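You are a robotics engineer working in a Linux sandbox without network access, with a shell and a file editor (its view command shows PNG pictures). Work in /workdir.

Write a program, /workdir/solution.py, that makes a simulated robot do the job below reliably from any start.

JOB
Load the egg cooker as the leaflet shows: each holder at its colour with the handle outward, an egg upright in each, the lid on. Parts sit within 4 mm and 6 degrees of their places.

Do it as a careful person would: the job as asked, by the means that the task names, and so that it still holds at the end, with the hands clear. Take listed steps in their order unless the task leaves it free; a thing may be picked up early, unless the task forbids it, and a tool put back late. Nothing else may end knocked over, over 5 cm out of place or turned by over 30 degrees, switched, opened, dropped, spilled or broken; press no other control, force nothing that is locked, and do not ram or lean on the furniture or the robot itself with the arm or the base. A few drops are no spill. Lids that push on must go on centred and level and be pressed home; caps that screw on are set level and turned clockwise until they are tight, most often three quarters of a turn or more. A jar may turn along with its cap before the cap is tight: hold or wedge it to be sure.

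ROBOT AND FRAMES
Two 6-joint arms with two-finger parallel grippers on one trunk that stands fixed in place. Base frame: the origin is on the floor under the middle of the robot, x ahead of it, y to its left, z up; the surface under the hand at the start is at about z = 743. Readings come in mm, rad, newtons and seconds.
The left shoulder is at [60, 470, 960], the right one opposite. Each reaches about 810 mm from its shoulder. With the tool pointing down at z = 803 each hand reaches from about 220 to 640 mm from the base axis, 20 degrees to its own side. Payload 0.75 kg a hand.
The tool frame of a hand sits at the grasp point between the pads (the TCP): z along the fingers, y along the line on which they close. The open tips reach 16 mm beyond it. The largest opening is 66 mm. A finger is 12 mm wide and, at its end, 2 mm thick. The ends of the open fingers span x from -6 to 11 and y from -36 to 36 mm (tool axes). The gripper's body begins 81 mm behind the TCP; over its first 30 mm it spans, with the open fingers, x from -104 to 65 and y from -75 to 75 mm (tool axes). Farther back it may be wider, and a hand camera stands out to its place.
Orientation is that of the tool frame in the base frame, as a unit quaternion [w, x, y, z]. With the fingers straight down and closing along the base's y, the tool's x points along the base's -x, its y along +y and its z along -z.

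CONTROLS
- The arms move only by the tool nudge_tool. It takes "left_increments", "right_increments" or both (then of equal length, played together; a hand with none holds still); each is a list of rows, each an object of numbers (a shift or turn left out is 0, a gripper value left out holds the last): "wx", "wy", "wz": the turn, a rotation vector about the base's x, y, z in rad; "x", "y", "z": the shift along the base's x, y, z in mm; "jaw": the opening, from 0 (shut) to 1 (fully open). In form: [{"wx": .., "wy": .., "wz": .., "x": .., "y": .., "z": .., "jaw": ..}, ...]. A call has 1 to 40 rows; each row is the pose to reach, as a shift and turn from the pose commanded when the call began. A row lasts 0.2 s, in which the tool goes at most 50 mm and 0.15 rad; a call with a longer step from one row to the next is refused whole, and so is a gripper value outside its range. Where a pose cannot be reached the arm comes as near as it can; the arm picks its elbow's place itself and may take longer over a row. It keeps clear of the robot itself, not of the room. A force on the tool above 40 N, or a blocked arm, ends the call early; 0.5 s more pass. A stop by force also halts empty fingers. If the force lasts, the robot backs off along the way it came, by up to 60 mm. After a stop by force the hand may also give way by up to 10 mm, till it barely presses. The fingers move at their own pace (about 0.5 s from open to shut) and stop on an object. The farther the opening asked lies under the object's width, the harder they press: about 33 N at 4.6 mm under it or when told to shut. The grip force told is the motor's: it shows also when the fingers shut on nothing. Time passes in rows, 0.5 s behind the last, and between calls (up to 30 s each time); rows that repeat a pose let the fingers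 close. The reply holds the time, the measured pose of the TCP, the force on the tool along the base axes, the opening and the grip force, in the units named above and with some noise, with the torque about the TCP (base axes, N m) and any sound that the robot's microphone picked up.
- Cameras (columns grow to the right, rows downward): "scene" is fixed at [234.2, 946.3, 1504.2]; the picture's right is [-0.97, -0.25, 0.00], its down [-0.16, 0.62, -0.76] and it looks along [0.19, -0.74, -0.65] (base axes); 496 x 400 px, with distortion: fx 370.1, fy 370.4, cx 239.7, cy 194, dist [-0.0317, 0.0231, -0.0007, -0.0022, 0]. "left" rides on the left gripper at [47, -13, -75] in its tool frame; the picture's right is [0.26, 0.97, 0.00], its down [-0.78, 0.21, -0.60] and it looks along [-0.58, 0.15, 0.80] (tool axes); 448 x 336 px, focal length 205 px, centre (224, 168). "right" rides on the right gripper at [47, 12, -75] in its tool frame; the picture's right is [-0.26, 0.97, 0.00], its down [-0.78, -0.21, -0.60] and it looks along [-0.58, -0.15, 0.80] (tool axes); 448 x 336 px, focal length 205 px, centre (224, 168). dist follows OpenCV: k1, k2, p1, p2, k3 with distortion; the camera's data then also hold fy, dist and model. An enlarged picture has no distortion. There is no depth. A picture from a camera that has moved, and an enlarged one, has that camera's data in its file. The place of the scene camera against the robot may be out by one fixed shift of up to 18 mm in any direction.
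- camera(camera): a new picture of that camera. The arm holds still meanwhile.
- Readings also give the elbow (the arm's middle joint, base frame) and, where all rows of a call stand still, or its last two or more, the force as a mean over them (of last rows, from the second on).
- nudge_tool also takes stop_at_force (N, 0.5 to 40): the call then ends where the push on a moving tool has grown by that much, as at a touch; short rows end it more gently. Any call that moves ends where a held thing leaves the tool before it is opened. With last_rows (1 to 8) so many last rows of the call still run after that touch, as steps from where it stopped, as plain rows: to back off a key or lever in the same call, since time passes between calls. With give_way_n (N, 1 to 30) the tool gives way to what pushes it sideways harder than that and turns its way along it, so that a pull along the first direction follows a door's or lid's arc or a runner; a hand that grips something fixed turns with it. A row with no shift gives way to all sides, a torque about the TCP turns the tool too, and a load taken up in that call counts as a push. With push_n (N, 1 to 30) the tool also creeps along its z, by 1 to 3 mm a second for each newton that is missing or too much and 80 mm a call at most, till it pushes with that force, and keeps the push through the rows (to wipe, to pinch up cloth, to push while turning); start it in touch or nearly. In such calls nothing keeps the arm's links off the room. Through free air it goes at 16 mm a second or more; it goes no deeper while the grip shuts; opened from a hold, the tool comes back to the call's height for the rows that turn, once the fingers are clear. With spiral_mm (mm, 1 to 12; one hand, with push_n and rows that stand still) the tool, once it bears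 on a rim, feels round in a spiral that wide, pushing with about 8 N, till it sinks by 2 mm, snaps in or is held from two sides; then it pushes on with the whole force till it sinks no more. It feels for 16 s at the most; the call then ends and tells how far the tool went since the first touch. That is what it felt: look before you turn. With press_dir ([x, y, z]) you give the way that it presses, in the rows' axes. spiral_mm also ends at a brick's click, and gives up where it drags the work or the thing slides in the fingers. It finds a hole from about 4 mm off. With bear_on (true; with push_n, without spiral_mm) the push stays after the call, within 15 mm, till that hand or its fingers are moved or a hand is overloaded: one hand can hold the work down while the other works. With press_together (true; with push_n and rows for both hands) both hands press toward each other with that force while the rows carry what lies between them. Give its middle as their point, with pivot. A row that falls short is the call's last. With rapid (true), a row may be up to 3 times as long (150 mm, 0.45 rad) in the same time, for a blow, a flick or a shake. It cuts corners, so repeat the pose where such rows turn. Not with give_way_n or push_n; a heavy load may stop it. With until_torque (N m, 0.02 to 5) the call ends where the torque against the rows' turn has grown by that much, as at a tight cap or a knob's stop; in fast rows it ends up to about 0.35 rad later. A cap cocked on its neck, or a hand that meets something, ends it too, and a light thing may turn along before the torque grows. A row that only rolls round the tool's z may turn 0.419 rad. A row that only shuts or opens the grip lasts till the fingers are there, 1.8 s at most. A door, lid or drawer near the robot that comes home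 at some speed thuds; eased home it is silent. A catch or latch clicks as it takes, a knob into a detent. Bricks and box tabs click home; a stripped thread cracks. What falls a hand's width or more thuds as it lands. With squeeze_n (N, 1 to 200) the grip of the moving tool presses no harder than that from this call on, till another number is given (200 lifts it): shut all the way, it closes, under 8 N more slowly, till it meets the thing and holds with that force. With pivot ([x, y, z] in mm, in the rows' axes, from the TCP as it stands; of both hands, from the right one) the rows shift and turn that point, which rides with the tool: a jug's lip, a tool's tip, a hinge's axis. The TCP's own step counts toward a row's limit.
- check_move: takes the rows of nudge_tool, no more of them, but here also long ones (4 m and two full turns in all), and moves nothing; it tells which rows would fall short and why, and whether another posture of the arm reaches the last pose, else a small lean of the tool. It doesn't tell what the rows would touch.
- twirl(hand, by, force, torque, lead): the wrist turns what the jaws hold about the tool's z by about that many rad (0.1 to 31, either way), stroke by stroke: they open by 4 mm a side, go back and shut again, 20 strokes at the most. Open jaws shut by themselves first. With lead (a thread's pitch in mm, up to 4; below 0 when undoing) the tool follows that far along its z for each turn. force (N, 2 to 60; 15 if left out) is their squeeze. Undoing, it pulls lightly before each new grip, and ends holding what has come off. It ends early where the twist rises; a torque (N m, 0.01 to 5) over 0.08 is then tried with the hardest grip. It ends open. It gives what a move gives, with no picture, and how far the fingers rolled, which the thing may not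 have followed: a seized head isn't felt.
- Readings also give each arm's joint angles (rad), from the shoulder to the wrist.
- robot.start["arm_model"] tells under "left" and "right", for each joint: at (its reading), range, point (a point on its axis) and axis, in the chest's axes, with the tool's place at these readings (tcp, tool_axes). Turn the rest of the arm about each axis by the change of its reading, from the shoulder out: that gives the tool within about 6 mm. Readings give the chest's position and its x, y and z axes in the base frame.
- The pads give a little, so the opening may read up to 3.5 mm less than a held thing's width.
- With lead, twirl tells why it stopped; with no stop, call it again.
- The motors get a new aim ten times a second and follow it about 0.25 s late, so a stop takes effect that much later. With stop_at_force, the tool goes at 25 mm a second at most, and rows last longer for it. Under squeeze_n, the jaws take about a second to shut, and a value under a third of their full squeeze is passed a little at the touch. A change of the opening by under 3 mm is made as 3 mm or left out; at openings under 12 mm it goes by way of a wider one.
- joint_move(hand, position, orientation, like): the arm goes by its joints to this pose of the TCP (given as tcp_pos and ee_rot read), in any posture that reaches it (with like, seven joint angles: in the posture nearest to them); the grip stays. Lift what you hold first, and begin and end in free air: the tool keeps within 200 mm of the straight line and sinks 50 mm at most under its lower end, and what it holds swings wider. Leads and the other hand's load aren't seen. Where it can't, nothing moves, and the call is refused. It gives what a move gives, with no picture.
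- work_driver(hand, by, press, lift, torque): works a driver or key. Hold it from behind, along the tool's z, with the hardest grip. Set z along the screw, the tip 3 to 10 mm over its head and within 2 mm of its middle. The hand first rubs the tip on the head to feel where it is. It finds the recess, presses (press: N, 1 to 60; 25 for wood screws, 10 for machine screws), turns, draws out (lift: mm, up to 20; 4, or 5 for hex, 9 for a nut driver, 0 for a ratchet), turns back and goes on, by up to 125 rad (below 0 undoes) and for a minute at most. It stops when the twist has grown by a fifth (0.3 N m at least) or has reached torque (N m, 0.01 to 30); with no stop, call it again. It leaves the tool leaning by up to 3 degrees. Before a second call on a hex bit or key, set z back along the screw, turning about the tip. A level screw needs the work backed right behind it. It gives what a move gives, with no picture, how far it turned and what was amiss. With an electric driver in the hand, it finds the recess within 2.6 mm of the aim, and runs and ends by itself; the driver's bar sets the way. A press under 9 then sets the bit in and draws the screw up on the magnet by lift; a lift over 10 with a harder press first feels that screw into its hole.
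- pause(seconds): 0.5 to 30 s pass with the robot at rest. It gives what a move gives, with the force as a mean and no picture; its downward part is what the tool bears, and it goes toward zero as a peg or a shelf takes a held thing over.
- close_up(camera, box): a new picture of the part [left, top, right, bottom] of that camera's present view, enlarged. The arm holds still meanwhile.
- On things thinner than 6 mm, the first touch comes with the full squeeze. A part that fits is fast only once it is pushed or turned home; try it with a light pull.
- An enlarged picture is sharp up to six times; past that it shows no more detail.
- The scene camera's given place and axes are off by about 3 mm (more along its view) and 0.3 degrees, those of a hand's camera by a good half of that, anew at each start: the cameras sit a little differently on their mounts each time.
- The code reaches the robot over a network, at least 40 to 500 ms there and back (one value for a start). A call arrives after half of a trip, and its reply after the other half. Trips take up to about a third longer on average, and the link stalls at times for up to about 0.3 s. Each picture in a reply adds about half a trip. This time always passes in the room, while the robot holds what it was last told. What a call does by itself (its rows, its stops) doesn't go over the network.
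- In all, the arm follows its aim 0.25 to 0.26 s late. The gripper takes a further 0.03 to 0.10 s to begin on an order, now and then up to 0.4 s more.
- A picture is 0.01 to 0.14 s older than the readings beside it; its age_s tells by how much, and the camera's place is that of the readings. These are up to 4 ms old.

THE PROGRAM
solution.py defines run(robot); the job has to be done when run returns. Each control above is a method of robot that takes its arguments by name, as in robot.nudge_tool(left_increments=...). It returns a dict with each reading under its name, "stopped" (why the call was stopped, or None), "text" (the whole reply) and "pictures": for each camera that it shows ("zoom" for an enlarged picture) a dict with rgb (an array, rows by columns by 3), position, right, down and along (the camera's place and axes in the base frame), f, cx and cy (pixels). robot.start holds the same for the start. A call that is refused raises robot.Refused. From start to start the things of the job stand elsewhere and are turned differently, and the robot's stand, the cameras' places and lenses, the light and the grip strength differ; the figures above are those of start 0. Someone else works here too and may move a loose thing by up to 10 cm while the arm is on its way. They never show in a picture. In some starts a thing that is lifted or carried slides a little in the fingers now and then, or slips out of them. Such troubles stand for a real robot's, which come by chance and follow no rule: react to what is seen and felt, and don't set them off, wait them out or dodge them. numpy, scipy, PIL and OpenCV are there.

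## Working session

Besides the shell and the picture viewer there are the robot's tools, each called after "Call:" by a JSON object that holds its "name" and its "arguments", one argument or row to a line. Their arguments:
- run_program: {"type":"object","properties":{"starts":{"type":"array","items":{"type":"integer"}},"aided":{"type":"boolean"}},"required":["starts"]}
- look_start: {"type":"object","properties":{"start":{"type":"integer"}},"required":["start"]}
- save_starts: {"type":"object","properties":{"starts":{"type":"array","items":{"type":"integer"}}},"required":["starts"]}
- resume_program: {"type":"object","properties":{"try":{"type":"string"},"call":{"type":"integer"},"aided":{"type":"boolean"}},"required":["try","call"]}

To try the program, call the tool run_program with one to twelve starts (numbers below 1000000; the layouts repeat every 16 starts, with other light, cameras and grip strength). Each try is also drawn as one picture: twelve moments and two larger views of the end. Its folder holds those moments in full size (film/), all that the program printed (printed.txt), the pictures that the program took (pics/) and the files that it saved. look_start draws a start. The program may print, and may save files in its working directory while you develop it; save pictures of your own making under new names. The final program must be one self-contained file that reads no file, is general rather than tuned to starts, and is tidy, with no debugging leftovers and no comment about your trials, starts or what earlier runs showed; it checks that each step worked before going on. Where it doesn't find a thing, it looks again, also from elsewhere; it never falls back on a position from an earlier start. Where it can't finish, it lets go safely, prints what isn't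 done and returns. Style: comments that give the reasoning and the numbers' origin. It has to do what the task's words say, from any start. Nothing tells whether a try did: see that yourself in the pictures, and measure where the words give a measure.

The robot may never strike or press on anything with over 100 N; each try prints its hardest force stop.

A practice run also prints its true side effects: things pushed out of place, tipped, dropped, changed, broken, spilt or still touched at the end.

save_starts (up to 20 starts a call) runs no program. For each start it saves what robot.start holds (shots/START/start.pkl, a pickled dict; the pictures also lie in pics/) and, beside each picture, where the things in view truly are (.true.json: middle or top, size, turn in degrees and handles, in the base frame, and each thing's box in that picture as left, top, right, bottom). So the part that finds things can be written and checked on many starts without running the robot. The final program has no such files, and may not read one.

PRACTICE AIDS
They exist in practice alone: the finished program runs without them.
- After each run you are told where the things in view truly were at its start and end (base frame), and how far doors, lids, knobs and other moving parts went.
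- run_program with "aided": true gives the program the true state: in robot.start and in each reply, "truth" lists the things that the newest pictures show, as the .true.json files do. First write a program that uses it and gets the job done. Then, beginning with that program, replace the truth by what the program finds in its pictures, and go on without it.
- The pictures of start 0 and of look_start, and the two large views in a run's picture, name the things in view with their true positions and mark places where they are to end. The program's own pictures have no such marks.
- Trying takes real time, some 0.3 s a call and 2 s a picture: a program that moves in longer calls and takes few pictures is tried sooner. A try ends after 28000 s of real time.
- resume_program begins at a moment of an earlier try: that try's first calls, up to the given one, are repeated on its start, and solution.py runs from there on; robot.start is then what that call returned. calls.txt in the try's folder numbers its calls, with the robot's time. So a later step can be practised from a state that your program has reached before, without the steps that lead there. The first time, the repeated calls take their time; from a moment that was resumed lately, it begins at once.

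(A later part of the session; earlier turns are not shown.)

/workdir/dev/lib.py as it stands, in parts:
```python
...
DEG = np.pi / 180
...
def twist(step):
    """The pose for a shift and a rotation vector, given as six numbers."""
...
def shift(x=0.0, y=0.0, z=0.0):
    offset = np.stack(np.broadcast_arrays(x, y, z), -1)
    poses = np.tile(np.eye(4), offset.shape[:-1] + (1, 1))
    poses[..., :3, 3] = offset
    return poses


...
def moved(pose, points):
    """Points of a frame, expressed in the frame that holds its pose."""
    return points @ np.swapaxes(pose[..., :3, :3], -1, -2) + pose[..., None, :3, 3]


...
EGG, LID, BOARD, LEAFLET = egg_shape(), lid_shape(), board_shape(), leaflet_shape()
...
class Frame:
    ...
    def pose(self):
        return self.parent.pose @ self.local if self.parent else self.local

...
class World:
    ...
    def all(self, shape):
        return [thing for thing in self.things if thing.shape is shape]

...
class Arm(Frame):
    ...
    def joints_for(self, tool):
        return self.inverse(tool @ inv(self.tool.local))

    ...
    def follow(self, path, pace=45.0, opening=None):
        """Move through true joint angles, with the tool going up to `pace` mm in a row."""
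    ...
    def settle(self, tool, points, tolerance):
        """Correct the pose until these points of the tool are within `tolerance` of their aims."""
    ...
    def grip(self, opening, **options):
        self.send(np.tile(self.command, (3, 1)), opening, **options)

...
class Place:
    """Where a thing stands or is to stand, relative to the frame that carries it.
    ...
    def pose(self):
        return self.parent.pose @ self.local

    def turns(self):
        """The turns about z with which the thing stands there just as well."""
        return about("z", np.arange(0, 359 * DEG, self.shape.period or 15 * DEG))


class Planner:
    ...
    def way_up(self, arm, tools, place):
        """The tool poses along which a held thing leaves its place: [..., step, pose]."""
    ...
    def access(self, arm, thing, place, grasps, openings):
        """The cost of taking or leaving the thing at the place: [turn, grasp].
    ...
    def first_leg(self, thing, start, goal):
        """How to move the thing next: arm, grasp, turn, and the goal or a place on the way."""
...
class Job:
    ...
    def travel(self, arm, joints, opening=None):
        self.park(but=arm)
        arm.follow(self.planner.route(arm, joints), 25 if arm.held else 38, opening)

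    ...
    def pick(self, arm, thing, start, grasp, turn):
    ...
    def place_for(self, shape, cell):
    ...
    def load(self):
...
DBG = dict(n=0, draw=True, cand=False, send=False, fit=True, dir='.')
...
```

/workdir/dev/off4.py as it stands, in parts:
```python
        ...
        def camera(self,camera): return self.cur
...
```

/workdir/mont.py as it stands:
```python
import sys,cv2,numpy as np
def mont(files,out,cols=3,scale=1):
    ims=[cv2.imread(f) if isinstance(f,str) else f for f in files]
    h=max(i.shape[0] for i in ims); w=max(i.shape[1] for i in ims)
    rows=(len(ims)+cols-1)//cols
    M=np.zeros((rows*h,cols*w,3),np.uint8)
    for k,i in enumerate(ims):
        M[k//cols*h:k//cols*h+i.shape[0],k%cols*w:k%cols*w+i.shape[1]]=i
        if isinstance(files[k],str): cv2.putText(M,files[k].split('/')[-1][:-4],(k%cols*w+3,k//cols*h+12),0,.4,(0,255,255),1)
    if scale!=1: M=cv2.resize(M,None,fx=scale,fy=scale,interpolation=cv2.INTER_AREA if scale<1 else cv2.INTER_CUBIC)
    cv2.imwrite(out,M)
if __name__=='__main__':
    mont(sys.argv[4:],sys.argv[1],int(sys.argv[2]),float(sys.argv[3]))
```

```bash
cd /workdir && cat parts/7_job.py parts/debug.py build.py dev/t_opt.py dev/mkresume.py dev/ed.py
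```

```text
# ------------------------------------------------------------------------------------- the job

WANTED = {COOKER: 1, LEAFLET: 1, GUARD: 1, GRID: 1, LID: 1, BOARD: 1, EGG: 6, HOLDER: 6}
CELLS = [(x, side) for side in (1, -1) for x in COLUMNS]    # the leaflet fills the far row first
STEPS = ([(GUARD, None), (GRID, None)] + [(HOLDER, cell) for cell in CELLS]
         + [(EGG, cell) for cell in CELLS] + [(LID, None)])


class Job:
    def __init__(self, robot):
        self.world = World()
        self.scene = Camera(robot, "scene", self.world.belief, None, doubt(10, 10, 0.3, 0.3))
        self.arms = [Arm(robot, self.world, side) for side in ("left", "right")]
        self.planner = Planner(self.world, self.arms)
        self.marks = {}     # cell: the colour of its mark on the rim
        self.loaded = {}    # step: the thing that has been seen to sit in its place

    @property
    def cooker(self):
        return self.world.all(COOKER)[0]

    # ---- looking

    def overview(self, points, per_mm):
        """The scene camera's picture of the points, without what the arms hide."""
        view = self.scene.view(points, per_mm)
        for arm in self.arms:
            arm.hide(view)
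        return view

    def confirm(self, view, thing):
        """Take in all that a picture shows; True if the thing is among it, moved a little or not."""
        for other in self.planner.others(thing):
            if other.shape is not LEAFLET and self.world.share_in_view(view, other) > 0.2:
                self.world.observe(view, other)
        return self.world.track(view, thing)

    def read_marks(self, view):
        pose = inv(view.camera.pose) @ self.cooker.pose
        blockers = self.world.blockers(view, self.cooker)
        for x, side in CELLS:
            mark, metal = (view.colour(moved(pose @ shift(x, side * MARK_ROW, RIM),
                                             lattice(along, (-2, 2), [0])), blockers)
                           for along in ((-10, -3, 3, 10), (-28, -23, 23, 28)))
            name = colour_name(mark, metal)
            if name:
                self.marks.setdefault((x, side), []).append(name)

    def missing(self):
        return [shape for shape, count in WANTED.items() if len(self.world.all(shape)) < count]

    def take_stock(self, view, area):
        """Forget the loose things that have gone from their places, and find those missing."""
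        for thing in list(self.world.things):
            if self.world.share_in_view(view, thing) > 0.5 and not self.world.track(view, thing) \
                    and thing.shape is not COOKER and thing.parent is self.world.table:
                self.world.forget(thing)
        for shape in self.missing():
            self.world.discover(view, shape, WANTED[shape] - len(self.world.all(shape)), area)

    def survey(self):
        self.park()
        heights = self.world.height + np.array([-8, 157])
        view = self.overview(lattice(WORK_AREA[::2], WORK_AREA[1::2], heights), 1.0)
        self.take_stock(view, WORK_AREA)
        return view

    def search(self, overview):
        """Look with the hands for what is still missing, first where the overview is blind."""
        spots = lattice(np.arange(230, 860, 40), np.arange(-560, 780, 40), [self.world.height + 20])
        spots = spots[clearance(spots[:, None], self.world.things) > 20]
        doubts = np.where(overview.shows(spots, self.world), 0.05, 1.0)
        for place in self.world.vacated:
            doubts[norm(spots - place, axis=1) < 130] *= 8
        for _ in range(10):
            if not self.missing():
                break
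            spot = spots[(np.exp(-(norm(spots[:, None] - spots, axis=2) / 70) ** 2) @ doubts).argmax()]
            near = norm(spots - spot, axis=1)
            for arm in sorted(self.arms, key=lambda arm: norm(arm.shoulder - spot)):
                postures = self.planner.viewpoints(arm, spot)
                if len(postures):
                    debug_say("search", spot, arm.side, [NAMES[s] for s in self.missing()])  # DEBUG
                    self.travel(arm, postures[0], 66)
                    view = arm.look()
                    self.take_stock(view, np.r_[spot[:2] - 190, spot[:2] + 190])
                    doubts[view.shows(spots, self.world) & (near < 160)] *= 0.1
                    break
            doubts[near < 70] *= 0.1
        self.world.vacated.clear()

    def calibrate(self, arm):
        """Look at the cooker from postures that differ as much as they can."""
        postures = self.planner.viewpoints(arm, self.cooker.pose[:3, 3] + (0, 0, RIM))
        postures = postures[np.abs(postures[:, 5]) < 2.2]
        novelty, visited = -np.abs(postures[:, 5]), []
        for _ in range(5):
            visited.append(postures[novelty.argmax()])
            self.travel(arm, visited[-1])
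            view = arm.look()
            if self.confirm(view, self.cooker):
                self.read_marks(view)
            novelty = norm(postures[:, None] - visited, axis=2).min(1)

    def prepare(self):
        for arm in self.arms:
            arm.take_over()
        for arm in self.arms:
            arm.follow([np.r_[arm.joints[0], arm.parked[1:]], arm.parked], 35)
        overview = self.survey()
        for arm in self.arms[::-1]:
            self.calibrate(arm)
        self.search(overview)
        debug_say("cooker", self.cooker.pose[:3, 3], yaw_of(self.cooker.pose) / DEG, self.marks)  # DEBUG

    # ---- moving things

    def park(self, but=None):
        for arm in self.arms:
            if arm is not but and norm(arm.joints - arm.parked) > 0.3:
                arm.follow(self.planner.route(arm, arm.parked), 38)

    def travel(self, arm, joints, opening=None):
        self.park(but=arm)
        arm.follow(self.planner.route(arm, joints), 25 if arm.held else 38, opening)

    def check_hold(self, arm):
        """Measure how the thing sits in the fingers, since it may have slid."""
        thing = arm.held
        thing.loosen(doubt(0.5, 0.5, 0.5, 0.5))
        seen = self.confirm(arm.look(), thing)
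        if not seen:
            around = thing.pose[:3, 3] + 1.3 * thing.shape.corners @ thing.pose[:3, :3].T
            seen = self.confirm(self.overview(around, 1.5), thing)
        debug_say("in hand", arm.opening, untwist(self.hold @ thing.local) / doubt(1, 1, 1, 1))  # DEBUG
        return seen

    def pick(self, arm, thing, start, grasp, turn):
        grasps = GRASPS[thing.shape]
        hold, width = turn @ grasps.poses[grasp], grasps.widths[grasp]
        self.hold = hold  # DEBUG

        def way():
            return self.planner.way_back(arm, thing.pose @ hold)
        self.travel(arm, arm.joints_for(way()[-1]), width + PICK_GAP)
        for steps in ([3, 2], [1], []):
            if not self.confirm(arm.look(), thing):
                self.world.forget(thing)
                raise Trouble(f"the {thing} is no longer where it was")
            if steps:
                arm.follow(arm.joints_for(way()[steps]), 20)
        arm.settle(way()[1], TIP[None], 3)
        arm.follow(arm.joints_for(way()[:1]), 8)
        arm.settle(way()[0], TIP[None], 1.2)
        debug_say("at grasp", untwist(inv(way()[0]) @ arm.tool.pose) / doubt(1, 1, 1, 1))  # DEBUG
        arm.grip(0, squeeze_n=grasps.squeeze)
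        debug_say("closed", arm.opening, arm.reply[arm.side + "_finger_force"])  # DEBUG
        if not max(width - 5, width / 2) < arm.opening < width + 3:
            raise Trouble(f"the fingers shut to {arm.opening} mm instead of on the {thing}")
        thing.attach(arm.tool, thing.pose, doubt(1.5, 1, 1.5, 1.5))
        arm.held = thing
        arm.follow(arm.joints_for(self.planner.way_up(arm, arm.tool.pose, start)[1:]), 12)
        if not self.check_hold(arm):
            raise Trouble(f"the {thing} is not seen in the hand")

    def put(self, arm, place):
        thing = arm.held
        costs = self.planner.access(arm, thing, place, inv(thing.local)[None], arm.opening + RELEASE_GAP)[:, 0]
        debug_say("put costs", costs.min())  # DEBUG
        if not np.isfinite(costs.min()):
            raise Trouble(f"the {thing} does not fit its place as it is held")
        turn = place.turns()[costs.argmin()]

        def tool(rise=0.0):
            return shift(z=rise) @ place.pose @ turn @ inv(thing.local)

        def error():
            return untwist(inv(place.pose) @ thing.pose @ inv(turn)) / doubt(1, 1, 1, 1)

        def lower(rise, pace):
            heights = np.linspace(error()[2], rise, 2 + int(abs(error()[2] - rise) / 10))[1:]
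            arm.follow(arm.joints_for(tool(heights)), pace)
            debug_say("down", rise, error(), arm.reply[arm.side + "_wrist_force"])  # DEBUG

        def steady(rise):
            arm.settle(tool(rise), moved(thing.local, thing.shape.corners[::2]), 1.2)
            debug_say("hover", error())  # DEBUG

        self.travel(arm, arm.joints_for(self.planner.way_up(arm, tool(), place)[-1]))
        self.check_hold(arm)
        arm.follow(arm.joints_for(self.planner.way_up(arm, tool(), place)[:0:-1]), 12)
        for _ in range(4):
            self.check_hold(arm)
            steady(place.depth + 6)
            if place.depth > 15:
                lower(place.depth - 12, 5)
                self.check_hold(arm)
                if error()[2] > place.depth - 6 or norm(error()[3:5]) > 3:
                    lower(place.depth + 8, 8)
                    continue
                lower(6, 8)
                steady(4)
            for depth in (3, 5.5, 8):    # until the thing stays behind the command
                lower(-depth, 3)
                if error()[2] > 2.5 - depth:
                    break
            if error()[2] < 4:
                break
            lower(place.depth + 8, 8)
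        else:
            raise Trouble(f"the {thing} does not go down into its place")
        thing.attach(place.parent, thing.pose, doubt(1.5, 1.5, 2, 2))
        arm.held = None
        arm.grip(arm.opening + RELEASE_GAP + (0 if thing.shape is EGG else 10))
        way = self.planner.way_back(arm, arm.tool.pose)
        arm.follow(arm.joints_for(way[1:]), 15)
        seen = self.confirm(arm.look(), thing)
        debug_say("left", seen, error(), debug_truth(arm, thing))  # DEBUG

    def bring(self, thing, goal):
        for _ in range(4):
            start = Place(thing.shape, self.world.table, inv(self.world.table.pose) @ thing.pose)
            arm, grasp, turn, target = self.planner.first_leg(thing, start, goal)
            self.pick(arm, thing, start, grasp, turn)
            self.put(arm, target)
            if target is goal:
                return
        raise Trouble(f"the {thing} gets no nearer to its place")

    # ---- the leaflet's steps

    def place_for(self, shape, cell):
        if shape is GUARD:      # its feet are set in, so the close fit begins at the plate
            return Place(shape, self.cooker, shift(z=FLOOR), RIM - FLOOR - 8)
        if shape is GRID:
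            return Place(shape, self.cooker, shift(z=FLOOR + GUARD_PLATE), RIM - FLOOR - GUARD_PLATE)
        if shape is LID:        # it passes between the handles
            return Place(shape, self.cooker, shift(z=RIM - LID_RIB), 48)
        if shape is EGG:        # it keeps away from the handle's stem for as long as it can
            return Place(shape, self.loaded[HOLDER, cell], shift(z=EGG_IN_RING), 6, (0, -7, 0))
        grid = self.loaded[GRID, None]
        square = about("z", np.pi * round(yaw_of(grid.local) / np.pi))
        return Place(shape, grid, square @ flat(cell[0], cell[1] * ROW, 0, (cell[1] - 1) * np.pi / 2), GRID_WALL)

    def part_for(self, shape, cell):
        parts = [thing for thing in self.world.all(shape) if thing not in self.loaded.values()]
        if shape is HOLDER:
            names = self.marks.get(cell, [None])
            parts = [thing for thing in parts if thing.colour == max(names, key=names.count)]
        if not parts:
            raise Trouble(f"the {NAMES[shape]} that comes next is not found")
        return min(parts, key=lambda thing: min(norm(thing.pose[:3, 3] - arm.shoulder) for arm in self.arms))

    def free_hands(self):
        for arm in self.arms:
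            if arm.held and arm.opening < 2:
                self.world.forget(arm.held)
                arm.held = None
            if arm.held:
                raise RuntimeError("holding")
            elif arm.tool.pose[2, 3] < self.planner.cruise():
                arm.grip(arm.opening + 8)
                arm.follow(arm.joints_for(self.planner.way_back(arm, arm.tool.pose)[1:]), 15)

    def load(self):
        for step in STEPS[len(self.loaded):]:
            for attempt in range(4):
                try:
                    part = self.part_for(*step)
                    self.bring(part, self.place_for(*step))
                    self.loaded[step] = part
                    debug_save(self)  # DEBUG
                    break
                except Trouble as trouble:
                    print("Trying again:", trouble)
                    self.free_hands()
                    self.search(self.survey())
            else:
                raise Trouble("gave up")
        self.park()


def run(robot):
    job = Job(robot)
    try:
        job.prepare()
        debug_save(job)  # DEBUG
        job.load()
    except (Trouble, RuntimeError) as trouble:
        print("Not done:", trouble)
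import pickle, time, os
np.set_printoptions(precision=1, suppress=True, linewidth=170)
DBG = dict(n=0, draw=True, cand=False, send=False, fit=True, dir='.')
def overlay(view, items, scale=2):
    im = np.clip(255 * (np.clip(view.image, 0, 255) / 255) ** 0.7, 0, 255).astype(np.uint8)[:, :, ::-1].copy()
    im[view.free == 0] = im[view.free == 0] // 2 + np.uint8([50, 0, 0])
    im = cv2.resize(im, None, fx=scale, fy=scale, interpolation=cv2.INTER_CUBIC)
    for shape, pose, blockers in items:
        edges = view.visible(shape, pose, blockers)
        if len(edges) < 2: continue
        t, n, f = view.nearest_edges(pose, edges, 3)
        px = view.pixels(moved(pose, edges[:, :3]))
        ok = f & (np.abs(((t - px) * n).sum(1)) < 1.2)
        for p, k in zip(px, ok):
            cv2.circle(im, tuple(int(a) for a in np.round(((p + .5) * scale - .5) * 16)), 18 if scale > 1 else 12, (0, 255, 0) if k else (0, 0, 255), -1, cv2.LINE_AA, 4)
    return im
def debug_fit(view, thing, pose, blockers, quality, hits, step, surprise):
    import sys
    f = sys._getframe(2)
    main = f.f_code.co_name != 'confirm'
    if not main and not DBG.get('all'): return
    DBG['n'] += 1
    if DBG['fit']:
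        print(f"   fit#{DBG['n']} {view.camera.name} {thing}: q={quality:.2f} hits={hits} step={step[:3]} {step[3:] / DEG} s={surprise:.0f}")
    if DBG['draw']:
        im = overlay(view, [(thing.shape, pose, blockers)], 2 if view.image.shape[1] < 600 else 1)
        if view.image.shape[1] >= 600:
            c = view.pixels(moved(pose, thing.shape.corners)); lo = np.maximum(c.min(0) - 40, 0).astype(int); hi = (c.max(0) + 40).astype(int)
            im = im[lo[1]:max(hi[1], lo[1] + 5), lo[0]:max(hi[0], lo[0] + 5)]
        if im.size: cv2.imwrite(f"{DBG['dir']}/fit{DBG['n']:03d}.jpg", im, [cv2.IMWRITE_JPEG_QUALITY, 85])
def debug_cand(view, shape, pose, quality, hits, needed):
    if DBG['cand']:
        w = view.camera.pose @ pose
        print(f"      cand {NAMES[shape]} {w[:3, 3]} yaw {yaw_of(w) / DEG:.0f} q={quality:.2f} hits={hits}/{needed:.0f}")
def debug_settle(arm, tool, miss):
    if DBG.get('settle'): print(f"      settle {miss.max():.1f} dq={1000 * (arm.joints_for(tool) - arm.joints)}")
def debug_truth(arm, thing):
    if 'truth' not in arm.robot.start: return ''
    c = moved(thing.pose, thing.shape.corners).mean(0)
    t = arm.robot.camera(camera=arm.side).get('truth') or []
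    t = [x for x in t if NAMES[thing.shape].split()[-1] == x['name'].split()[-1] and norm(np.array(x['centre']) - c) < 35]
    return f"est {c} truth " + str([(x['centre'], x['tilt'], x['yaw']) for x in t])
def debug_save(job):
    keep = [(o, o.robot) for o in [job.scene] + job.arms + [a.camera for a in job.arms]]
    reps = [a.reply for a in job.arms]
    names = {id(v): k for k, v in globals().items() if isinstance(v, Shape) or (isinstance(v, type) and v.__module__ == Job.__module__)}
    def enc(o, memo):
        if isinstance(o, Shape): return ('shape', names[id(o)])
        if id(type(o)) in names:
            if id(o) not in memo:
                memo[id(o)] = None
                memo[id(o)] = (names[id(type(o))], {k: enc(v, memo) for k, v in o.__dict__.items() if k not in ('robot', 'reply')})
            return ('ref', id(o))
        if isinstance(o, (list, tuple)): return (type(o).__name__, [enc(x, memo) for x in o])
        if isinstance(o, dict): return ('dict', [(enc(k, memo), enc(v, memo)) for k, v in o.items()])
        return ('val', o)
    memo = {}
    pickle.dump((enc(job, memo), memo), open(f"job{len(job.loaded):02d}.pkl", 'wb'))
    print('saved', len(job.loaded), 't =', max(r['time'] for r in reps))
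def debug_load(path, robot=None):
    root, memo = pickle.load(open(path, 'rb')) if isinstance(path, str) else pickle.loads(path)
    objs = {k: object.__new__(globals()[v[0]]) for k, v in memo.items()}
    def dec(e):
        k, v = e
        return (globals()[v] if k == 'shape' else objs[v] if k == 'ref' else [dec(x) for x in v] if k == 'list' else tuple(dec(x) for x in v) if k == 'tuple'
                else {dec(a): dec(b) for a, b in v} if k == 'dict' else v)
    for k, (n, d) in memo.items():
        objs[k].__dict__.update({a: dec(b) for a, b in d.items()}); objs[k].robot = robot
    job = dec(root)
    if robot:
        for a in job.arms: a.read(robot.start)
    return job
def debug_say(*a):
    print(f"[{time.process_time():.0f}s]", *a)
def debug_send(arm, commands, opening, options):
    r = arm.reply
    odd = [l for l in r['text'].split('\n') if 'reach' in l or 'stopped' in l or 'sound' in l or 'heard' in l]
    if DBG['send'] or odd:
        print(f"      send {arm.side} t={r['time']} rows={len(commands)} tcp={arm.tool.pose[:3, 3]} F={r[arm.side + '_wrist_force']} w={arm.opening} g={r[arm.side + '_finger_force']}", odd or '')


"""python3 build.py [final | extra.py ...]  -> solution.py ; also writes dev/lib.py"""
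import sys,glob,re
parts=sorted(glob.glob('/workdir/parts/[0-9]*.py'))
src=''.join(open(p).read() for p in parts)
dbg=open('/workdir/parts/debug.py').read()
open('/workdir/dev/lib.py','w').write(src+'\n'+dbg)
if sys.argv[1:]==['final']:
    out=''.join(l for l in src.splitlines(True) if not l.rstrip().endswith('# DEBUG')).rstrip()+'\n'
elif sys.argv[1:]==['lib']: sys.exit()
else:
    out=src+'\n'+dbg+''.join(open(p).read() for p in sys.argv[1:])
compile(out,'solution.py','exec')
open('/workdir/solution.py','w').write(out)
print(len(out.splitlines()),'lines')
DBG.update(settle=False)
"""mkresume.py run_folder n [body.py] -> solution.py that resumes from jobNN.pkl"""
import sys,re,subprocess,zlib,base64
d,n=sys.argv[1],int(sys.argv[2])
t=float(re.findall(rf'saved {n} t = ([\d.]+)',open(d+'/printed.txt').read())[-1])
lines=open(d+'/calls.txt').read().split('\n')
for l in lines:
    m=re.findall(r'([\d.]+) s',l)
    if m and abs(float(m[0])-t)<2.5: print(l[:110])
blob=base64.b64encode(zlib.compress(open(f'{d}/job{n:02d}.pkl','rb').read())).decode()
body=open(sys.argv[3]).read() if len(sys.argv)>3 else 'def body(job):\n    job.load()\n'
open('/tmp/res.py','w').write(f'''
import zlib,base64
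{body}
def run(robot):
    job=debug_load(zlib.decompress(base64.b64decode("{blob}")),robot)
    try: body(job)
    except (Trouble,RuntimeError) as e: print("Not done:",e)
''')
subprocess.run(['python3','/workdir/build.py','/workdir/dev/t_opt.py','/tmp/res.py'])
def rep(path,old,new,count=1):
    path='/workdir/parts/'+path if not path.startswith('/') else path
    s=open(path).read()
    assert s.count(old)>=1,('not found',old[:60])
    assert count==0 or s.count(old)==count,('count',s.count(old),old[:60])
    open(path,'w').write(s.replace(old,new))
def between(path,start,end,new):
    """replace from `start` up to (not including) `end`"""
    path='/workdir/parts/'+path if not path.startswith('/') else path
    s=open(path).read();assert s.count(start)==1,(s.count(start),start)
    i=s.index(start);j=s.index(end,i+1) if end else len(s)
    open(path,'w').write(s[:i]+new+s[j:])
```

```bash
cd /workdir; grep -v "fit#" runs/016_start1/printed.txt | sed -n '/saved 8/,$p' | cut -c1-200 | grep -v "down\|in hand\|put costs" | head -120
```

```text
saved 8 t = 702.5
[10s] plan egg take [inf  0.] leave [7.3 inf] direct [inf inf] -> right 10.3 [320.   0. 731.] tilt 0 w 43.0
[10s] at grasp [ 0.6 -0.   0.9  0.2  0.1  0.1]
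[10s] closed 41.8 10.0
[11s] hover [-0.6 -0.8  5.7 -0.2 -0.   0.2]
[11s] left True [-0.6  1.6  0.4 -0.4 -0.3  0.1] est [319.2   1.8 760.3] truth [([320.0, 2.0, 759.0], 0, -96.0)]
[12s] plan egg take [0. 0.] leave [7.4 inf] direct [7.8 inf] -> left 7.8 goal tilt 33 w 43.0
[13s] at grasp [ 0.6  0.  -0.4  0.1  0.   0. ]
[13s] closed 42.1 8.9
[14s] hover [-0.3  0.4 11.9 -0.2 -0.1  0. ]
[14s] left True [ 0.9  2.1 -1.   0.6  0.3  0.2] est [537.9  62.1 808.4] truth [([539.0, 63.0, 807.0], 2, -158.0)]
saved 9 t = 800.1
[15s] plan egg take [inf  0.] leave [0.5 inf] direct [inf inf] -> right 3.1 [320.    0.  731.2] tilt 0 w 43.0
[16s] at grasp [-1.   0.3 -0.3 -0.2 -0.1  0. ]
[16s] closed 41.8 9.7
[16s] hover [-0.4 -0.3  5.4 -0.4  0.2  0.1]
[17s] left True [-0.3  1.7  0.6 -0.8 -0.3  0.1] est [319.5   2.1 760.7] truth [([320.0, 2.0, 759.0], 1, -80.0)]
[18s] plan egg take [0. 0.] leave [0.5 inf] direct [0.6 inf] -> left 0.6 goal tilt 8 w 43.0
[18s] at grasp [-0.7  0.   1.1  0.1 -0.1 -0. ]
[18s] closed 41.6 9.8
[19s] hover [ 0.3  0.9 12.9  0.2 -0.2 -0. ]
[19s] left True [-0.5 -0.3 -0.3  0.7 -1.2  0. ] est [520.2 132.4 808.7] truth [([522.0, 133.0, 807.0], 3, 37.0)]
saved 10 t = 904.8
[22s] no way [inf  0.] [inf inf]
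Trying again: there is no way to bring the egg to its place
[27s] no way [inf  0.] [inf inf]
Trying again: there is no way to bring the egg to its place
[32s] no way [inf  0.] [inf inf]
Trying again: there is no way to bring the egg to its place
[36s] plan egg take [inf  0.] leave [7.3 inf] direct [inf inf] -> right 10.1 [320.    0.  731.3] tilt 0 w 43.0
[36s] at grasp [ 0.7 -0.2 -1.7  0.3  0.1 -0. ]
[36s] closed 41.6 9.6
[37s] hover [-0.1 -0.3  7.2 -0.1 -0.   0.1]
[37s] left True [-1.2  1.1  0.4 -0.7 -0.6 -0. ] est [318.5   1.5 760.6] truth [([319.0, 2.0, 759.0], 1, -28.0)]
[38s] plan egg take [0. 0.] leave [7.3 inf] direct [7.6 inf] -> left 7.6 goal tilt 18 w 43.0
[39s] at grasp [ 0.3 -0.5 -0.   0.1  0.1 -0.1]
[39s] closed 41.6 9.4
[40s] hover [ 0.4 -0.4 11.9 -0.2  0.1 -0. ]
[40s] left True [ 0.5  0.2  1.4  1.8 -1.5 -0.4] est [504.8 199.5 810.6] truth [([507.0, 200.0, 807.0], 8, -17.0)]
saved 11 t = 1024.6
[41s] plan egg take [inf 0.2] leave [6.4 inf] direct [inf inf] -> right 9.7 [320.    0.  731.4] tilt 16 w 43.0
[42s] at grasp [ 0.6  0.9 -0.1  0.1 -0.  -0.2]
[42s] closed 41.5 10.1
[43s] hover [-1.1 -0.   6.2 -0.2 -0.1  0.2]
[43s] left True [-2.   0.4  0.3 -0.5  0.2  0.2] est [318.1   0.6 760.5] truth [([318.0, 1.0, 759.0], 1, -76.0)]
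[44s] plan egg take [0. 0.] leave [6.4 inf] direct [6.9 inf] -> left 6.9 goal tilt 33 w 43.0
[45s] at grasp [-0.5 -0.1  0.7 -0.3  0.1 -0. ]
[45s] closed 41.8 9.9
[45s] hover [ 0.7  0.  12.  -0.1 -0.  -0.3]
[46s] left True [ 0.7 -0.1  0.3 -0.2  0.9 -0.1] est [460.2  46.3 809.2] truth [([461.0, 47.0, 807.0], 1, 147.0)]
saved 12 t = 1129.3
[47s] plan egg take [inf 1.1] leave [0.4 inf] direct [inf inf] -> right 4.4 [320.    0.  731.5] tilt 32 w 43.0
[47s] at grasp [ 0.5  1.  -0.  -0.1  0.  -0.1]
[47s] closed 41.5 9.8
[48s] hover [-0.1 -0.2  5.9 -0.2  0.1 -0.2]
[48s] left False [ 0.1  1.5 -0.5  0.5 -0.1 -0.2] est [320.1   1.2 759.7] truth []
[49s] plan egg take [0. 0.] leave [0.4 inf] direct [0.5 inf] -> left 0.5 goal tilt 8 w 43.0
[50s] forget egg [294.4 -22.6 730.1]
Trying again: the egg is no longer where it was
[53s] search [270.  -80.  751.4] right ['egg']
[55s] plan egg take [0. 0.] leave [0.4 inf] direct [0.4 inf] -> left 0.4 goal tilt 8 w 43.0
[55s] at grasp [ 0.6  0.5 -0.2 -0.1  0.1 -0.1]
      send left t=1258.8 rows=3 tcp=[283.8 -32.  767.6] F=[-1.0, 4.1, 0.9] w=27.7 g=0.0 ['stopped in row 3 (left hand): the held thing left the tool; the commanded pose is now the measured one']
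Trying again: the left arm stopped: stopped in row 3 (left hand): the held thing left the tool; the commanded pose is now the measured one
[58s] forget egg [283.2 -32.8 731.3]
[59s] search [270.  -80.  751.4] right ['egg']
[61s] plan egg take [0. 0.] leave [0.4 inf] direct [0.4 inf] -> left 0.4 goal tilt 8 w 43.0
[61s] at grasp [ 0.3  0.3  0.1 -0.1  0.   0.1]
[61s] closed 43.1 10.0
[63s] hover [ 0.3 -2.8 11.  -0.5 -0.1 -0.2]
[63s] left True [ 0.1 -5.5  2.3 -1.3  0.7  0.2] est [449.8 114.2 811.3] truth [([451.0, 115.0, 814.0], 103, 139.0)]
saved 13 t = 1345.4
[64s] plan egg take [inf 0.9] leave [6.8 inf] direct [inf inf] -> right 10.9 [320.    0.  731.3] tilt 32 w 43.0
[64s] at grasp [ 1.5 -0.2  1.5  0.1  0.2 -0.7]
[64s] closed 41.5 9.5
[65s] hover [ 0.4  0.4  7.4 -0.  -0.1  0.6]
[65s] left False [ 1.2  1.9 -0.5 -0.  -0.2  0.8] est [321.1   1.9 759.6] truth []
[67s] plan egg take [0. 0.] leave [6.8 inf] direct [7.1 inf] -> left 7.1 goal tilt 18 w 43.0
[67s] forget egg [321.2   1.9 730.9]
Trying again: the egg is no longer where it was
[71s] plan egg take [0. 0.] leave [6.9 inf] direct [7.1 inf] -> left 7.1 goal tilt 18 w 43.0
[71s] forget egg [260.2  -3.9 731.4]
Trying again: the egg is no longer where it was
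[74s] search [270.  -80.  751.4] right ['egg']
[76s] plan egg take [0. 0.] leave [6.9 inf] direct [7.1 inf] -> left 7.1 goal tilt 18 w 43.0
[76s] forget egg [259.8  -4.8 731.4]
Trying again: the egg is no longer where it was
[81s] plan egg take [0. 0.] leave [6.9 inf] direct [7.1 inf] -> left 7.1 goal tilt 18 w 43.0
[81s] forget egg [260.8  -3.5 731.4]
Trying again: the egg is no longer where it was
Not done: gave up
```

```bash
cd /workdir && ls runs/016_start1 | grep -v fit | head -40; ls runs/016_start1/film
```

```text
calls.txt
film
film.png
job06.pkl
job07.pkl
job08.pkl
job09.pkl
job10.pkl
job11.pkl
job12.pkl
job13.pkl
pics
printed.txt
solution.py
00_221s.png
01_261s.png
02_329s.png
03_388s.png
04_456s.png
05_533s.png
06_664s.png
07_779s.png
08_913s.png
09_1073s.png
10_1321s.png
11_1532s.png
```

```bash
cd /workdir && sed -n '/saved 12/,/Trying again/p' runs/016_start1/printed.txt | cut -c1-170
```

```text
saved 12 t = 1129.3
[47s] plan egg take [inf 1.1] leave [0.4 inf] direct [inf inf] -> right 4.4 [320.    0.  731.5] tilt 32 w 43.0
   fit#121 right egg: q=1.00 hits=30 step=[-0.7 -1.2 -0.5] [-0.  0. -0.] s=3
   fit#122 right egg: q=0.96 hits=47 step=[-0.7 -0.8  0.2] [ 0.1 -0.  -0. ] s=6
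   fit#123 right egg: q=0.82 hits=40 step=[-0.3 -0.2  0.1] [ 0.  -0.  -0.1] s=1
[47s] at grasp [ 0.5  1.  -0.  -0.1  0.  -0.1]
[47s] closed 41.5 9.8
   fit#124 right egg: q=0.79 hits=33 step=[-0.8 -0.5  0.4] [-0.  -0.4 -0. ] s=0
[47s] in hand 41.5 [-0.3  0.8  0.3  0.4 -0.4 -0.3]
[47s] put costs 0.0
   fit#125 right egg: q=0.79 hits=33 step=[-0.4  0.   0.6] [ 0.4 -0.2 -0. ] s=1
[48s] in hand 41.5 [-0.5  0.8  0.6  0.7 -0.6 -0.4]
   fit#126 right egg: q=0.83 hits=35 step=[ 0.1 -0.2 -0.1] [ 0.2 -0.1  0. ] s=0
[48s] in hand 41.5 [-0.4  0.7  0.6  0.9 -0.7 -0.3]
[48s] hover [-0.1 -0.2  5.9 -0.2  0.1 -0.2]
[48s] down -3 [-0.4  0.4 -0.8  0.2  0.1 -0.2] [0.1, -0.3, 2.7]
[48s] down -5.5 [ 0.1  1.5 -0.5  0.5 -0.1 -0.2] [-2.0, -4.6, 4.1]
   fit#127 right egg: q=0.00 hits=0 step=[0. 0. 0.] [0. 0. 0.] s=0
   fit#128 right egg: q=0.00 hits=0 step=[0. 0. 0.] [0. 0. 0.] s=0
[48s] left False [ 0.1  1.5 -0.5  0.5 -0.1 -0.2] est [320.1   1.2 759.7] truth []
[49s] plan egg take [0. 0.] leave [0.4 inf] direct [0.5 inf] -> left 0.5 goal tilt 8 w 43.0
   fit#129 left egg: q=0.14 hits=9 step=[ 0.1 -0.2  0.3] [0.1 0.1 0. ] s=0
   fit#130 left egg: q=0.86 hits=31 step=[-25.8 -24.3  -0.7] [ 1.  -1.4  3. ] s=34
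   fit#131 left egg: q=0.50 hits=32 step=[ 0.3 -1.  -4.3] [ 0.2 -1.2 -5.1] s=13
   fit#132 left egg: q=0.50 hits=32 step=[-4.8 -5.3  1. ] [-1.7 -0.5 -1.5] s=2
[50s] forget egg [294.4 -22.6 730.1]
Trying again: the egg is no longer where it was
```

```bash
cd /workdir && python3 mont.py v/a.png 3 0.55 runs/016_start1/fit12{3,4,6,7}.jpg runs/016_start1/fit13{0,1}.jpg
```

```text
(no output)
```

View /workdir/v/a.png

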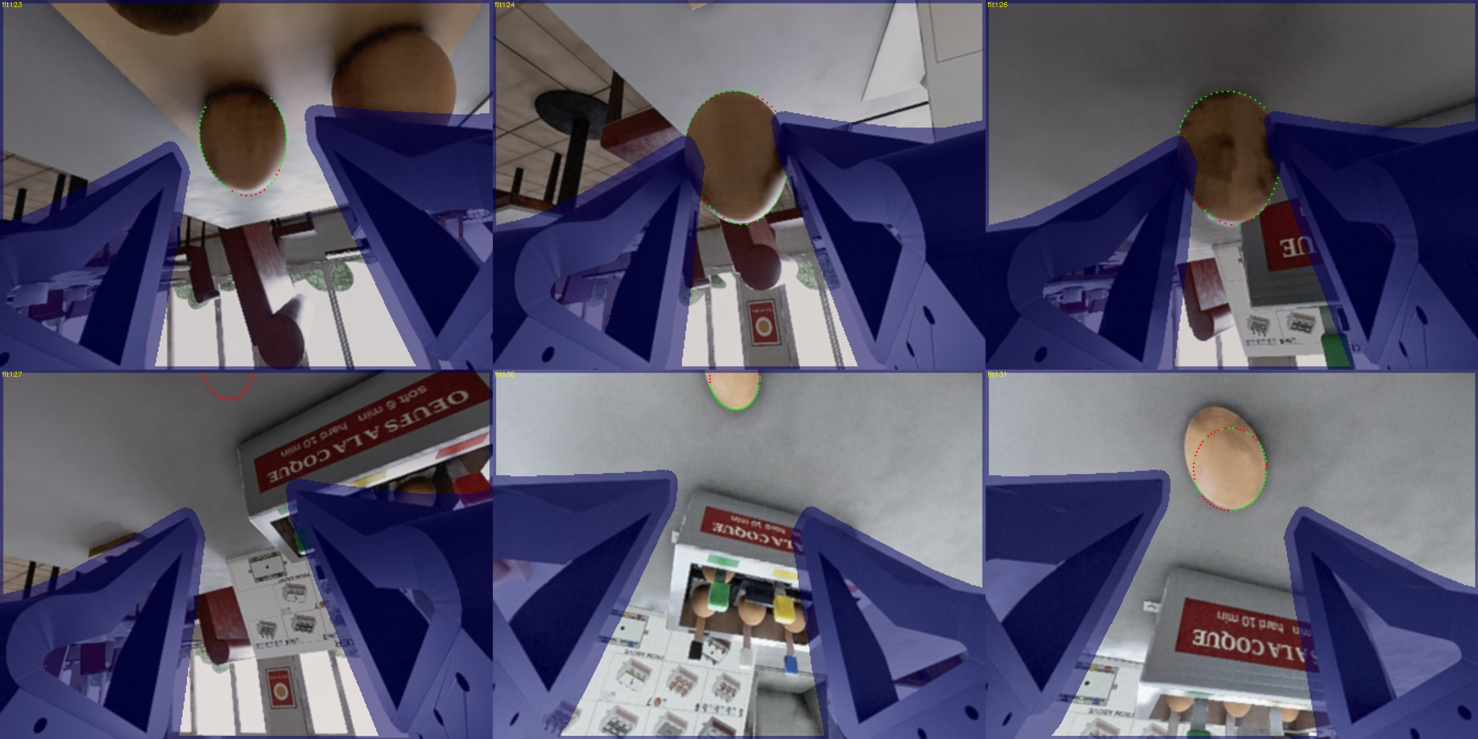

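```bash
cd /workdir && ls shots | tr '\n' ' '; ls shots/1 shots/1/pics; python3 - <<'E'
import json,glob,numpy as np
for s in range(16):
    f=glob.glob(f'shots/{s}/pics/*scene*.true.json')
    if not f: continue
    t=json.load(open(f[0]))
    t=t if isinstance(t,list) else t.get('things',t)
    if s==0: print(t[0])
    b=[x for x in t if 'board' in x['name'] or 'tray' in x['name']]
    e=np.array([x['centre'][:2] for x in t if x['name'].split()[-1]=='egg' or x['name'].startswith('egg ') and 'board' not in x['name']])
    L=np.linalg.norm(e-(60,470),axis=1);R=np.linalg.norm(e-(60,-470),axis=1)
    print(s,[(x['centre'],x['yaw']) for x in b],'L',np.sort(L).round(),'R',np.sort(R).round(),[x['tilt'] for x in t if 'egg' in x['name']])
E
```

```text
0 1 10 1007 11 12 13 14 15 16 19 2 23 3 39 4 5 500007 6 7 8 9 shots/1:
pics
start.pkl

shots/1/pics:
000_left.json
000_left.png
000_left.true.json
000_right.json
000_right.png
000_right.true.json
000_scene.json
000_scene.png
000_scene.true.json
{'name': 'element guard', 'centre': [271.0, 272.0, 760.0], 'size': [200.0, 138.0, 34.0], 'yaw': 39.0, 'tilt': 0, 'foot_top_z': [743.0, 777.0], 'box': [246, 218, 328, 278]}
0 [] L [ 966.  981.  983. 1029. 1047. 1049.] R [448. 473. 511. 533. 676. 741.] [0, 0, 0, 0, 0, 0, 0, 0, 0, 0, 0, 0]
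1 [] L [ 919.  948.  980.  980. 1038. 1052.] R [540. 559. 566. 631. 692. 697.] [0, 0, 0, 0, 0, 0, 0, 0, 0, 0, 0, 0]
2 [] L [ 878.  918.  932.  970. 1024. 1076.] R [472. 498. 535. 559. 731. 742.] [0, 0, 0, 0, 0, 0, 0, 0, 0, 0, 0, 0]
3 [] L [ 973. 1004. 1029. 1057. 1089. 1116.] R [354. 528. 595. 601. 661. 666.] [0, 0, 0, 0, 0, 0, 0, 0, 0, 0, 0, 0]
4 [([604.0, -339.0, 753.0], -82.0)] L [ 918.  945.  977. 1005. 1092. 1114.] R [498. 558. 563. 583. 629. 729.] [0, 0, 0, 0, 0, 0, 0, 0, 0, 0, 0, 0, 0]
5 [] L [ 744.  838.  963.  988. 1025. 1048.] R [406. 431. 590. 592. 655. 658.] [0, 0, 0, 0, 0, 0, 0, 0, 0, 0, 0, 0]
6 [] L [ 910.  941.  975.  980. 1071. 1097.] R [413. 516. 572. 581. 645. 722.] [0, 0, 0, 0, 0, 0, 0, 0, 0, 0, 0, 0]
7 [] L [ 897.  938.  983. 1016. 1027. 1040.] R [463. 533. 548. 608. 670. 748.] [0, 0, 0, 0, 0, 0, 0, 0, 0, 0, 0, 0]
8 [([582.0, -255.0, 747.0], -92.0)] L [857. 868. 882. 910. 960. 964.] R [401. 414. 491. 580. 614. 638.] [0, 0, 0, 0, 0, 0, 0, 0, 0, 0, 0, 0, 0]
9 [] L [844. 859. 909. 914. 923. 941.] R [514. 515. 580. 581. 646. 742.] [0, 0, 0, 0, 0, 0, 0, 0, 0, 0, 0, 0]
10 [([583.0, -381.0, 746.0], -102.0)] L [ 875.  913.  976. 1024. 1024. 1069.] R [286. 347. 520. 544. 583. 605.] [0, 0, 0, 0, 0, 0, 0, 0, 0, 0, 0, 0, 0]
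11 [] L [ 894.  966. 1004. 1045. 1058. 1096.] R [464. 546. 600. 610. 665. 675.] [0, 0, 0, 0, 0, 0, 0, 0, 0, 0, 0, 0]
12 [] L [ 897.  936.  953.  989. 1031. 1044.] R [438. 483. 490. 531. 546. 715.] [0, 0, 0, 0, 0, 0, 0, 0, 0, 0, 0, 0]
13 [] L [ 843.  930.  973. 1019. 1066. 1082.] R [257. 261. 499. 552. 595. 615.] [0, 0, 0, 0, 0, 0, 0, 0, 0, 0, 0, 0]
14 [([583.0, -409.0, 750.0], -91.0)] L [ 960.  995. 1018. 1032. 1086. 1138.] R [457. 468. 503. 532. 589. 597.] [0, 0, 0, 0, 0, 0, 0, 0, 0, 0, 0, 0, 0]
15 [([533.0, -417.0, 754.0], -91.0)] L [ 945.  977. 1004. 1011. 1025. 1034.] R [407. 417. 472. 482. 547. 668.] [0, 0, 0, 0, 0, 0, 0, 0, 0, 0, 0, 0, 0]
```

```bash
cd /workdir && python3 - <<'E'
import json,glob,numpy as np
for s in range(16):
    t=json.load(open(f'shots/{s}/pics/000_scene.true.json'))
    if s in(0,4): print([x['name'] for x in t])
    e=[x for x in t if x['name'].split()[-1]=='egg']
    print(s,[(int(x['centre'][0]),int(x['centre'][1]),int(x['foot_top_z'][0]-t[0]['foot_top_z'][0])) for x in e])
E
cat dev/off1.py dev/off5.py; ls runs
```

```text
import sys; sys.path.insert(0,'/workdir/dev')
from lib import *
import lib
class Fake:
    def __init__(s,d): s.start=d['start']; s.t=list(d['tiles'])
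    def close_up(s,**k): return s.t.pop(0)[1]
def truth_pose(t):
    p=flat(t['centre'][0],t['centre'][1],t['foot_top_z'][0],t['yaw']*DEG)
    return p@shift(y=-5) if 'holder' in t['name'] and 'grid' not in t['name'] else p
def setup(f):
    d=pickle.load(open(f,'rb'));robot=Fake(d);world=World()
    scene=Camera(robot,"scene",world.belief,None,doubt(10,10,0.3,0.3))
    v=scene.view(lattice((190,950),(-720,860),(735,900)),1.0)
    return robot,world,scene,v
def report(robot,world):
    used=set()
    for t in robot.start['truth']:
        P=truth_pose(t);nm=t['name'].replace(' egg holder',' holder').replace('brown ','').replace('cooker ','')
        c=[x for x in world.things if str(x)==nm and norm(x.pose[:3,3]-P[:3,3])<40]
        if not c: print('  MISSING',nm,P[:3,3]);continue
        used.add(c[0]);print('  ',nm,c[0].pose[:3,3]-P[:3,3],round(wrapped(yaw_of(c[0].pose)-yaw_of(P),c[0].shape.period or 1e-3)/DEG,1),end=';')
    print()
    for x in world.things:
        if x not in used: print('  other',x,x.pose[:3,3],round(yaw_of(x.pose)/DEG))
if __name__=='__main__':
    DBG.update(draw=False,cand='-c' in sys.argv,fit='-f' in sys.argv)
    for f in [a for a in sys.argv[1:] if a[0]!='-']:
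        robot,world,scene,v=setup(f+'/mosaic.pkl')
        for shape,n in ((COOKER,1),(LEAFLET,1),(GUARD,1),(GRID,1),(LID,1),(BOARD,1),(EGG,6),(HOLDER,6)):
            t=time.process_time();a=world.discover(v,shape,n);print(NAMES[shape],len(a),round(time.process_time()-t,1),'s')
        report(robot,world)
        back=inv(scene.pose)
        cv2.imwrite('/workdir/v/a.png',cv2.resize(overlay(v,[(x.shape,back@x.pose,world.blockers(v,x)) for x in world.things],1),None,fx=.6,fy=.6,interpolation=cv2.INTER_AREA))
from lib import *
job=debug_load('../runs/015_start1/job05.pkl');pl=job.planner
for step in STEPS[5:]:
    th=job.part_for(*step);goal=job.place_for(*step)
    start=Place(th.shape,job.world.table,inv(job.world.table.pose)@th.pose)
    print(step[1],end=' ')
    try: arm,g,turn,t=pl.first_leg(th,start,goal)
    except Trouble as e: print(e)
    th.attach(goal.parent,goal.pose,doubt(1,1,1,1));job.loaded[step]=th
002_start1
003_start3
005_start3
006_start0
006_start1
006_start2
006_start3
006_start4
006_start5
006_start6
006_start7
007_start19
007_start3
008_start3
008_start8
009_start0
010_start0
010_start1
010_start10
010_start11
010_start12
010_start2
010_start3
010_start4
010_start5
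010_start6
010_start7
010_start8
010_start9
011_start1
012_start1
013_start1
014_start1
015_start1
016_start1Traceback (most recent call last):
  File "<stdin>", line 4, in <module>
TypeError: string indices must be integers, not 'str'
```

```bash
cd /workdir && python3 - <<'E'
import json,glob,numpy as np
for s in range(16):
    t=json.load(open(f'shots/{s}/pics/000_scene.true.json'))['things']
    if s in(4,): print([x['name'] for x in t])
    e=[x for x in t if x['name'].split()[-1]=='egg']
    print(s,[(int(x['centre'][0]),int(x['centre'][1]),int(x['foot_top_z'][0]-t[0]['foot_top_z'][0])) for x in e])
E
```

```text
0 [(503, -405, 6), (533, -464, 6), (562, -375, 6), (592, -434, 6), (774, -271, 0), (700, -253, 0)]
1 [(593, -279, 6), (605, -344, 6), (657, -266, 6), (599, -434, 0), (722, -253, 6), (735, -318, 6)]
2 [(520, -278, 6), (515, -343, 6), (586, -282, 6), (581, -348, 6), (773, -265, 0), (778, -331, 0)]
3 [(582, -388, 6), (412, -437, 0), (647, -375, 6), (660, -439, 6), (712, -362, 6), (725, -426, 6)]
['element guard', 'holder grid', 'red egg holder', 'brown egg', 'yellow egg holder', 'brown egg', 'green egg holder', 'brown egg', 'blue egg holder', 'brown egg', 'white egg holder', 'brown egg', 'black egg holder', 'brown egg', 'cooker lid', 'egg board']
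4 [(534, -316, 6), (643, -453, 0), (599, -306, 6), (609, -372, 6), (665, -297, 6), (783, -377, 0)]
5 [(369, -207, 0), (444, -275, 0), (627, -308, 6), (644, -372, 6), (690, -291, 6), (708, -354, 6)]
6 [(547, -299, 6), (470, -420, 0), (613, -291, 6), (631, -436, 0), (678, -284, 6), (774, -363, 0)]
7 [(569, -268, 6), (522, -435, 0), (635, -271, 6), (591, -424, 0), (701, -275, 6), (779, -264, 0)]
8 [(426, -305, 0), (515, -285, 6), (584, -222, 6), (469, -403, 0), (649, -224, 6), (647, -290, 6)]
9 [(520, -238, 6), (545, -299, 6), (581, -213, 6), (606, -274, 6), (730, -152, 0), (667, -249, 6)]
10 [(383, -343, 0), (337, -400, 0), (590, -349, 6), (577, -414, 6), (655, -363, 6), (641, -427, 6)]
11 [(590, -338, 6), (496, -311, 0), (656, -338, 6), (656, -404, 6), (722, -338, 6), (722, -404, 6)]
12 [(514, -304, 6), (485, -364, 6), (573, -333, 6), (544, -392, 6), (753, -293, 0), (604, -421, 6)]
13 [(284, -343, 0), (317, -424, 0), (597, -341, 6), (559, -490, 0), (663, -351, 6), (653, -416, 6)]
14 [(518, -374, 6), (516, -440, 6), (584, -376, 6), (556, -554, 0), (650, -377, 6), (648, -443, 6)]
15 [(468, -382, 6), (466, -448, 6), (534, -384, 6), (532, -450, 6), (600, -385, 6), (711, -322, 0)]
```

```bash
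cd /workdir && cat > /tmp/body.py <<'E'
def body(job):
    DBG.update(fit=False, draw=False)
    w=job.world; pl=job.planner
    def tr(arm,egg):
        c=moved(egg.pose,EGG.corners).mean(0)
        t=[x for x in arm.robot.camera(camera=arm.side).get('truth') if x['name']=='brown egg']
        x=min(t,key=lambda x:norm(np.array(x['centre'])-c))
        return x['centre'],x['tilt']
    egg=max(w.all(EGG),key=lambda e:e.pose[0,3])
    goal=job.place_for(EGG,(0,1))
    start=Place(EGG,w.table,inv(w.table.pose)@egg.pose)
    arm,g,turn,target=pl.first_leg(egg,start,goal)
    job.pick(arm,egg,start,g,turn); print('held',tr(arm,egg))
    costs=pl.access(arm,egg,target,inv(egg.local)[None],60.)[:,0]
    turn=target.turns()[costs.argmin()]
    tool=lambda r:shift(z=r)@target.pose@turn@inv(egg.local)
    job.travel(arm,arm.joints_for(pl.way_up(arm,tool(0),target)[-1]))
    arm.follow(arm.joints_for(pl.way_up(arm,tool(0),target)[:0:-1]),12)
    for tilt,depth in [(0,1),(0,3),(0,6),(3,1),(-3,1),(5,1),(-5,1),(7,1),(-7,1),(9,1),(-9,1),(12,1),(15,1)]:
        ax=arm.tool.pose[:3,1]
        P=target.pose
        R=shift(*P[:3,3])@twist(np.r_[0,0,0,ax*tilt*DEG])@shift(*-P[:3,3])
        arm.follow(arm.joints_for(shift(z=6)@R@tool(0))[None],5)
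        arm.settle(shift(z=6)@R@tool(0),moved(egg.local,EGG.corners[::2]),1.2)
        a=tr(arm,egg)
        arm.follow(arm.joints_for(shift(z=-depth)@R@tool(0))[None],3)
        b=tr(arm,egg);p0=arm.tool.pose[:3,3]; f=arm.reply['right_wrist_force']
        arm.grip(66)
        c=tr(arm,egg);p1=arm.tool.pose[:3,3]
        arm.robot.pause(seconds=1)
        d=tr(arm,egg)
        print(tilt,depth,'hover',a,'down',b,'open',c,d,'moved',p1-p0,f)
        if d[1]>20: break
        arm.follow(arm.joints_for(tool(0))[None],3)
        arm.grip(0,squeeze_n=12)
E
python3 dev/mkresume.py runs/016_start1 8 /tmp/body.py
```

```text
1628 lines
411 700.7 s nudge_tool
412 702.5 s nudge_tool
413 702.6 s camera
414 703.1 s camera
```

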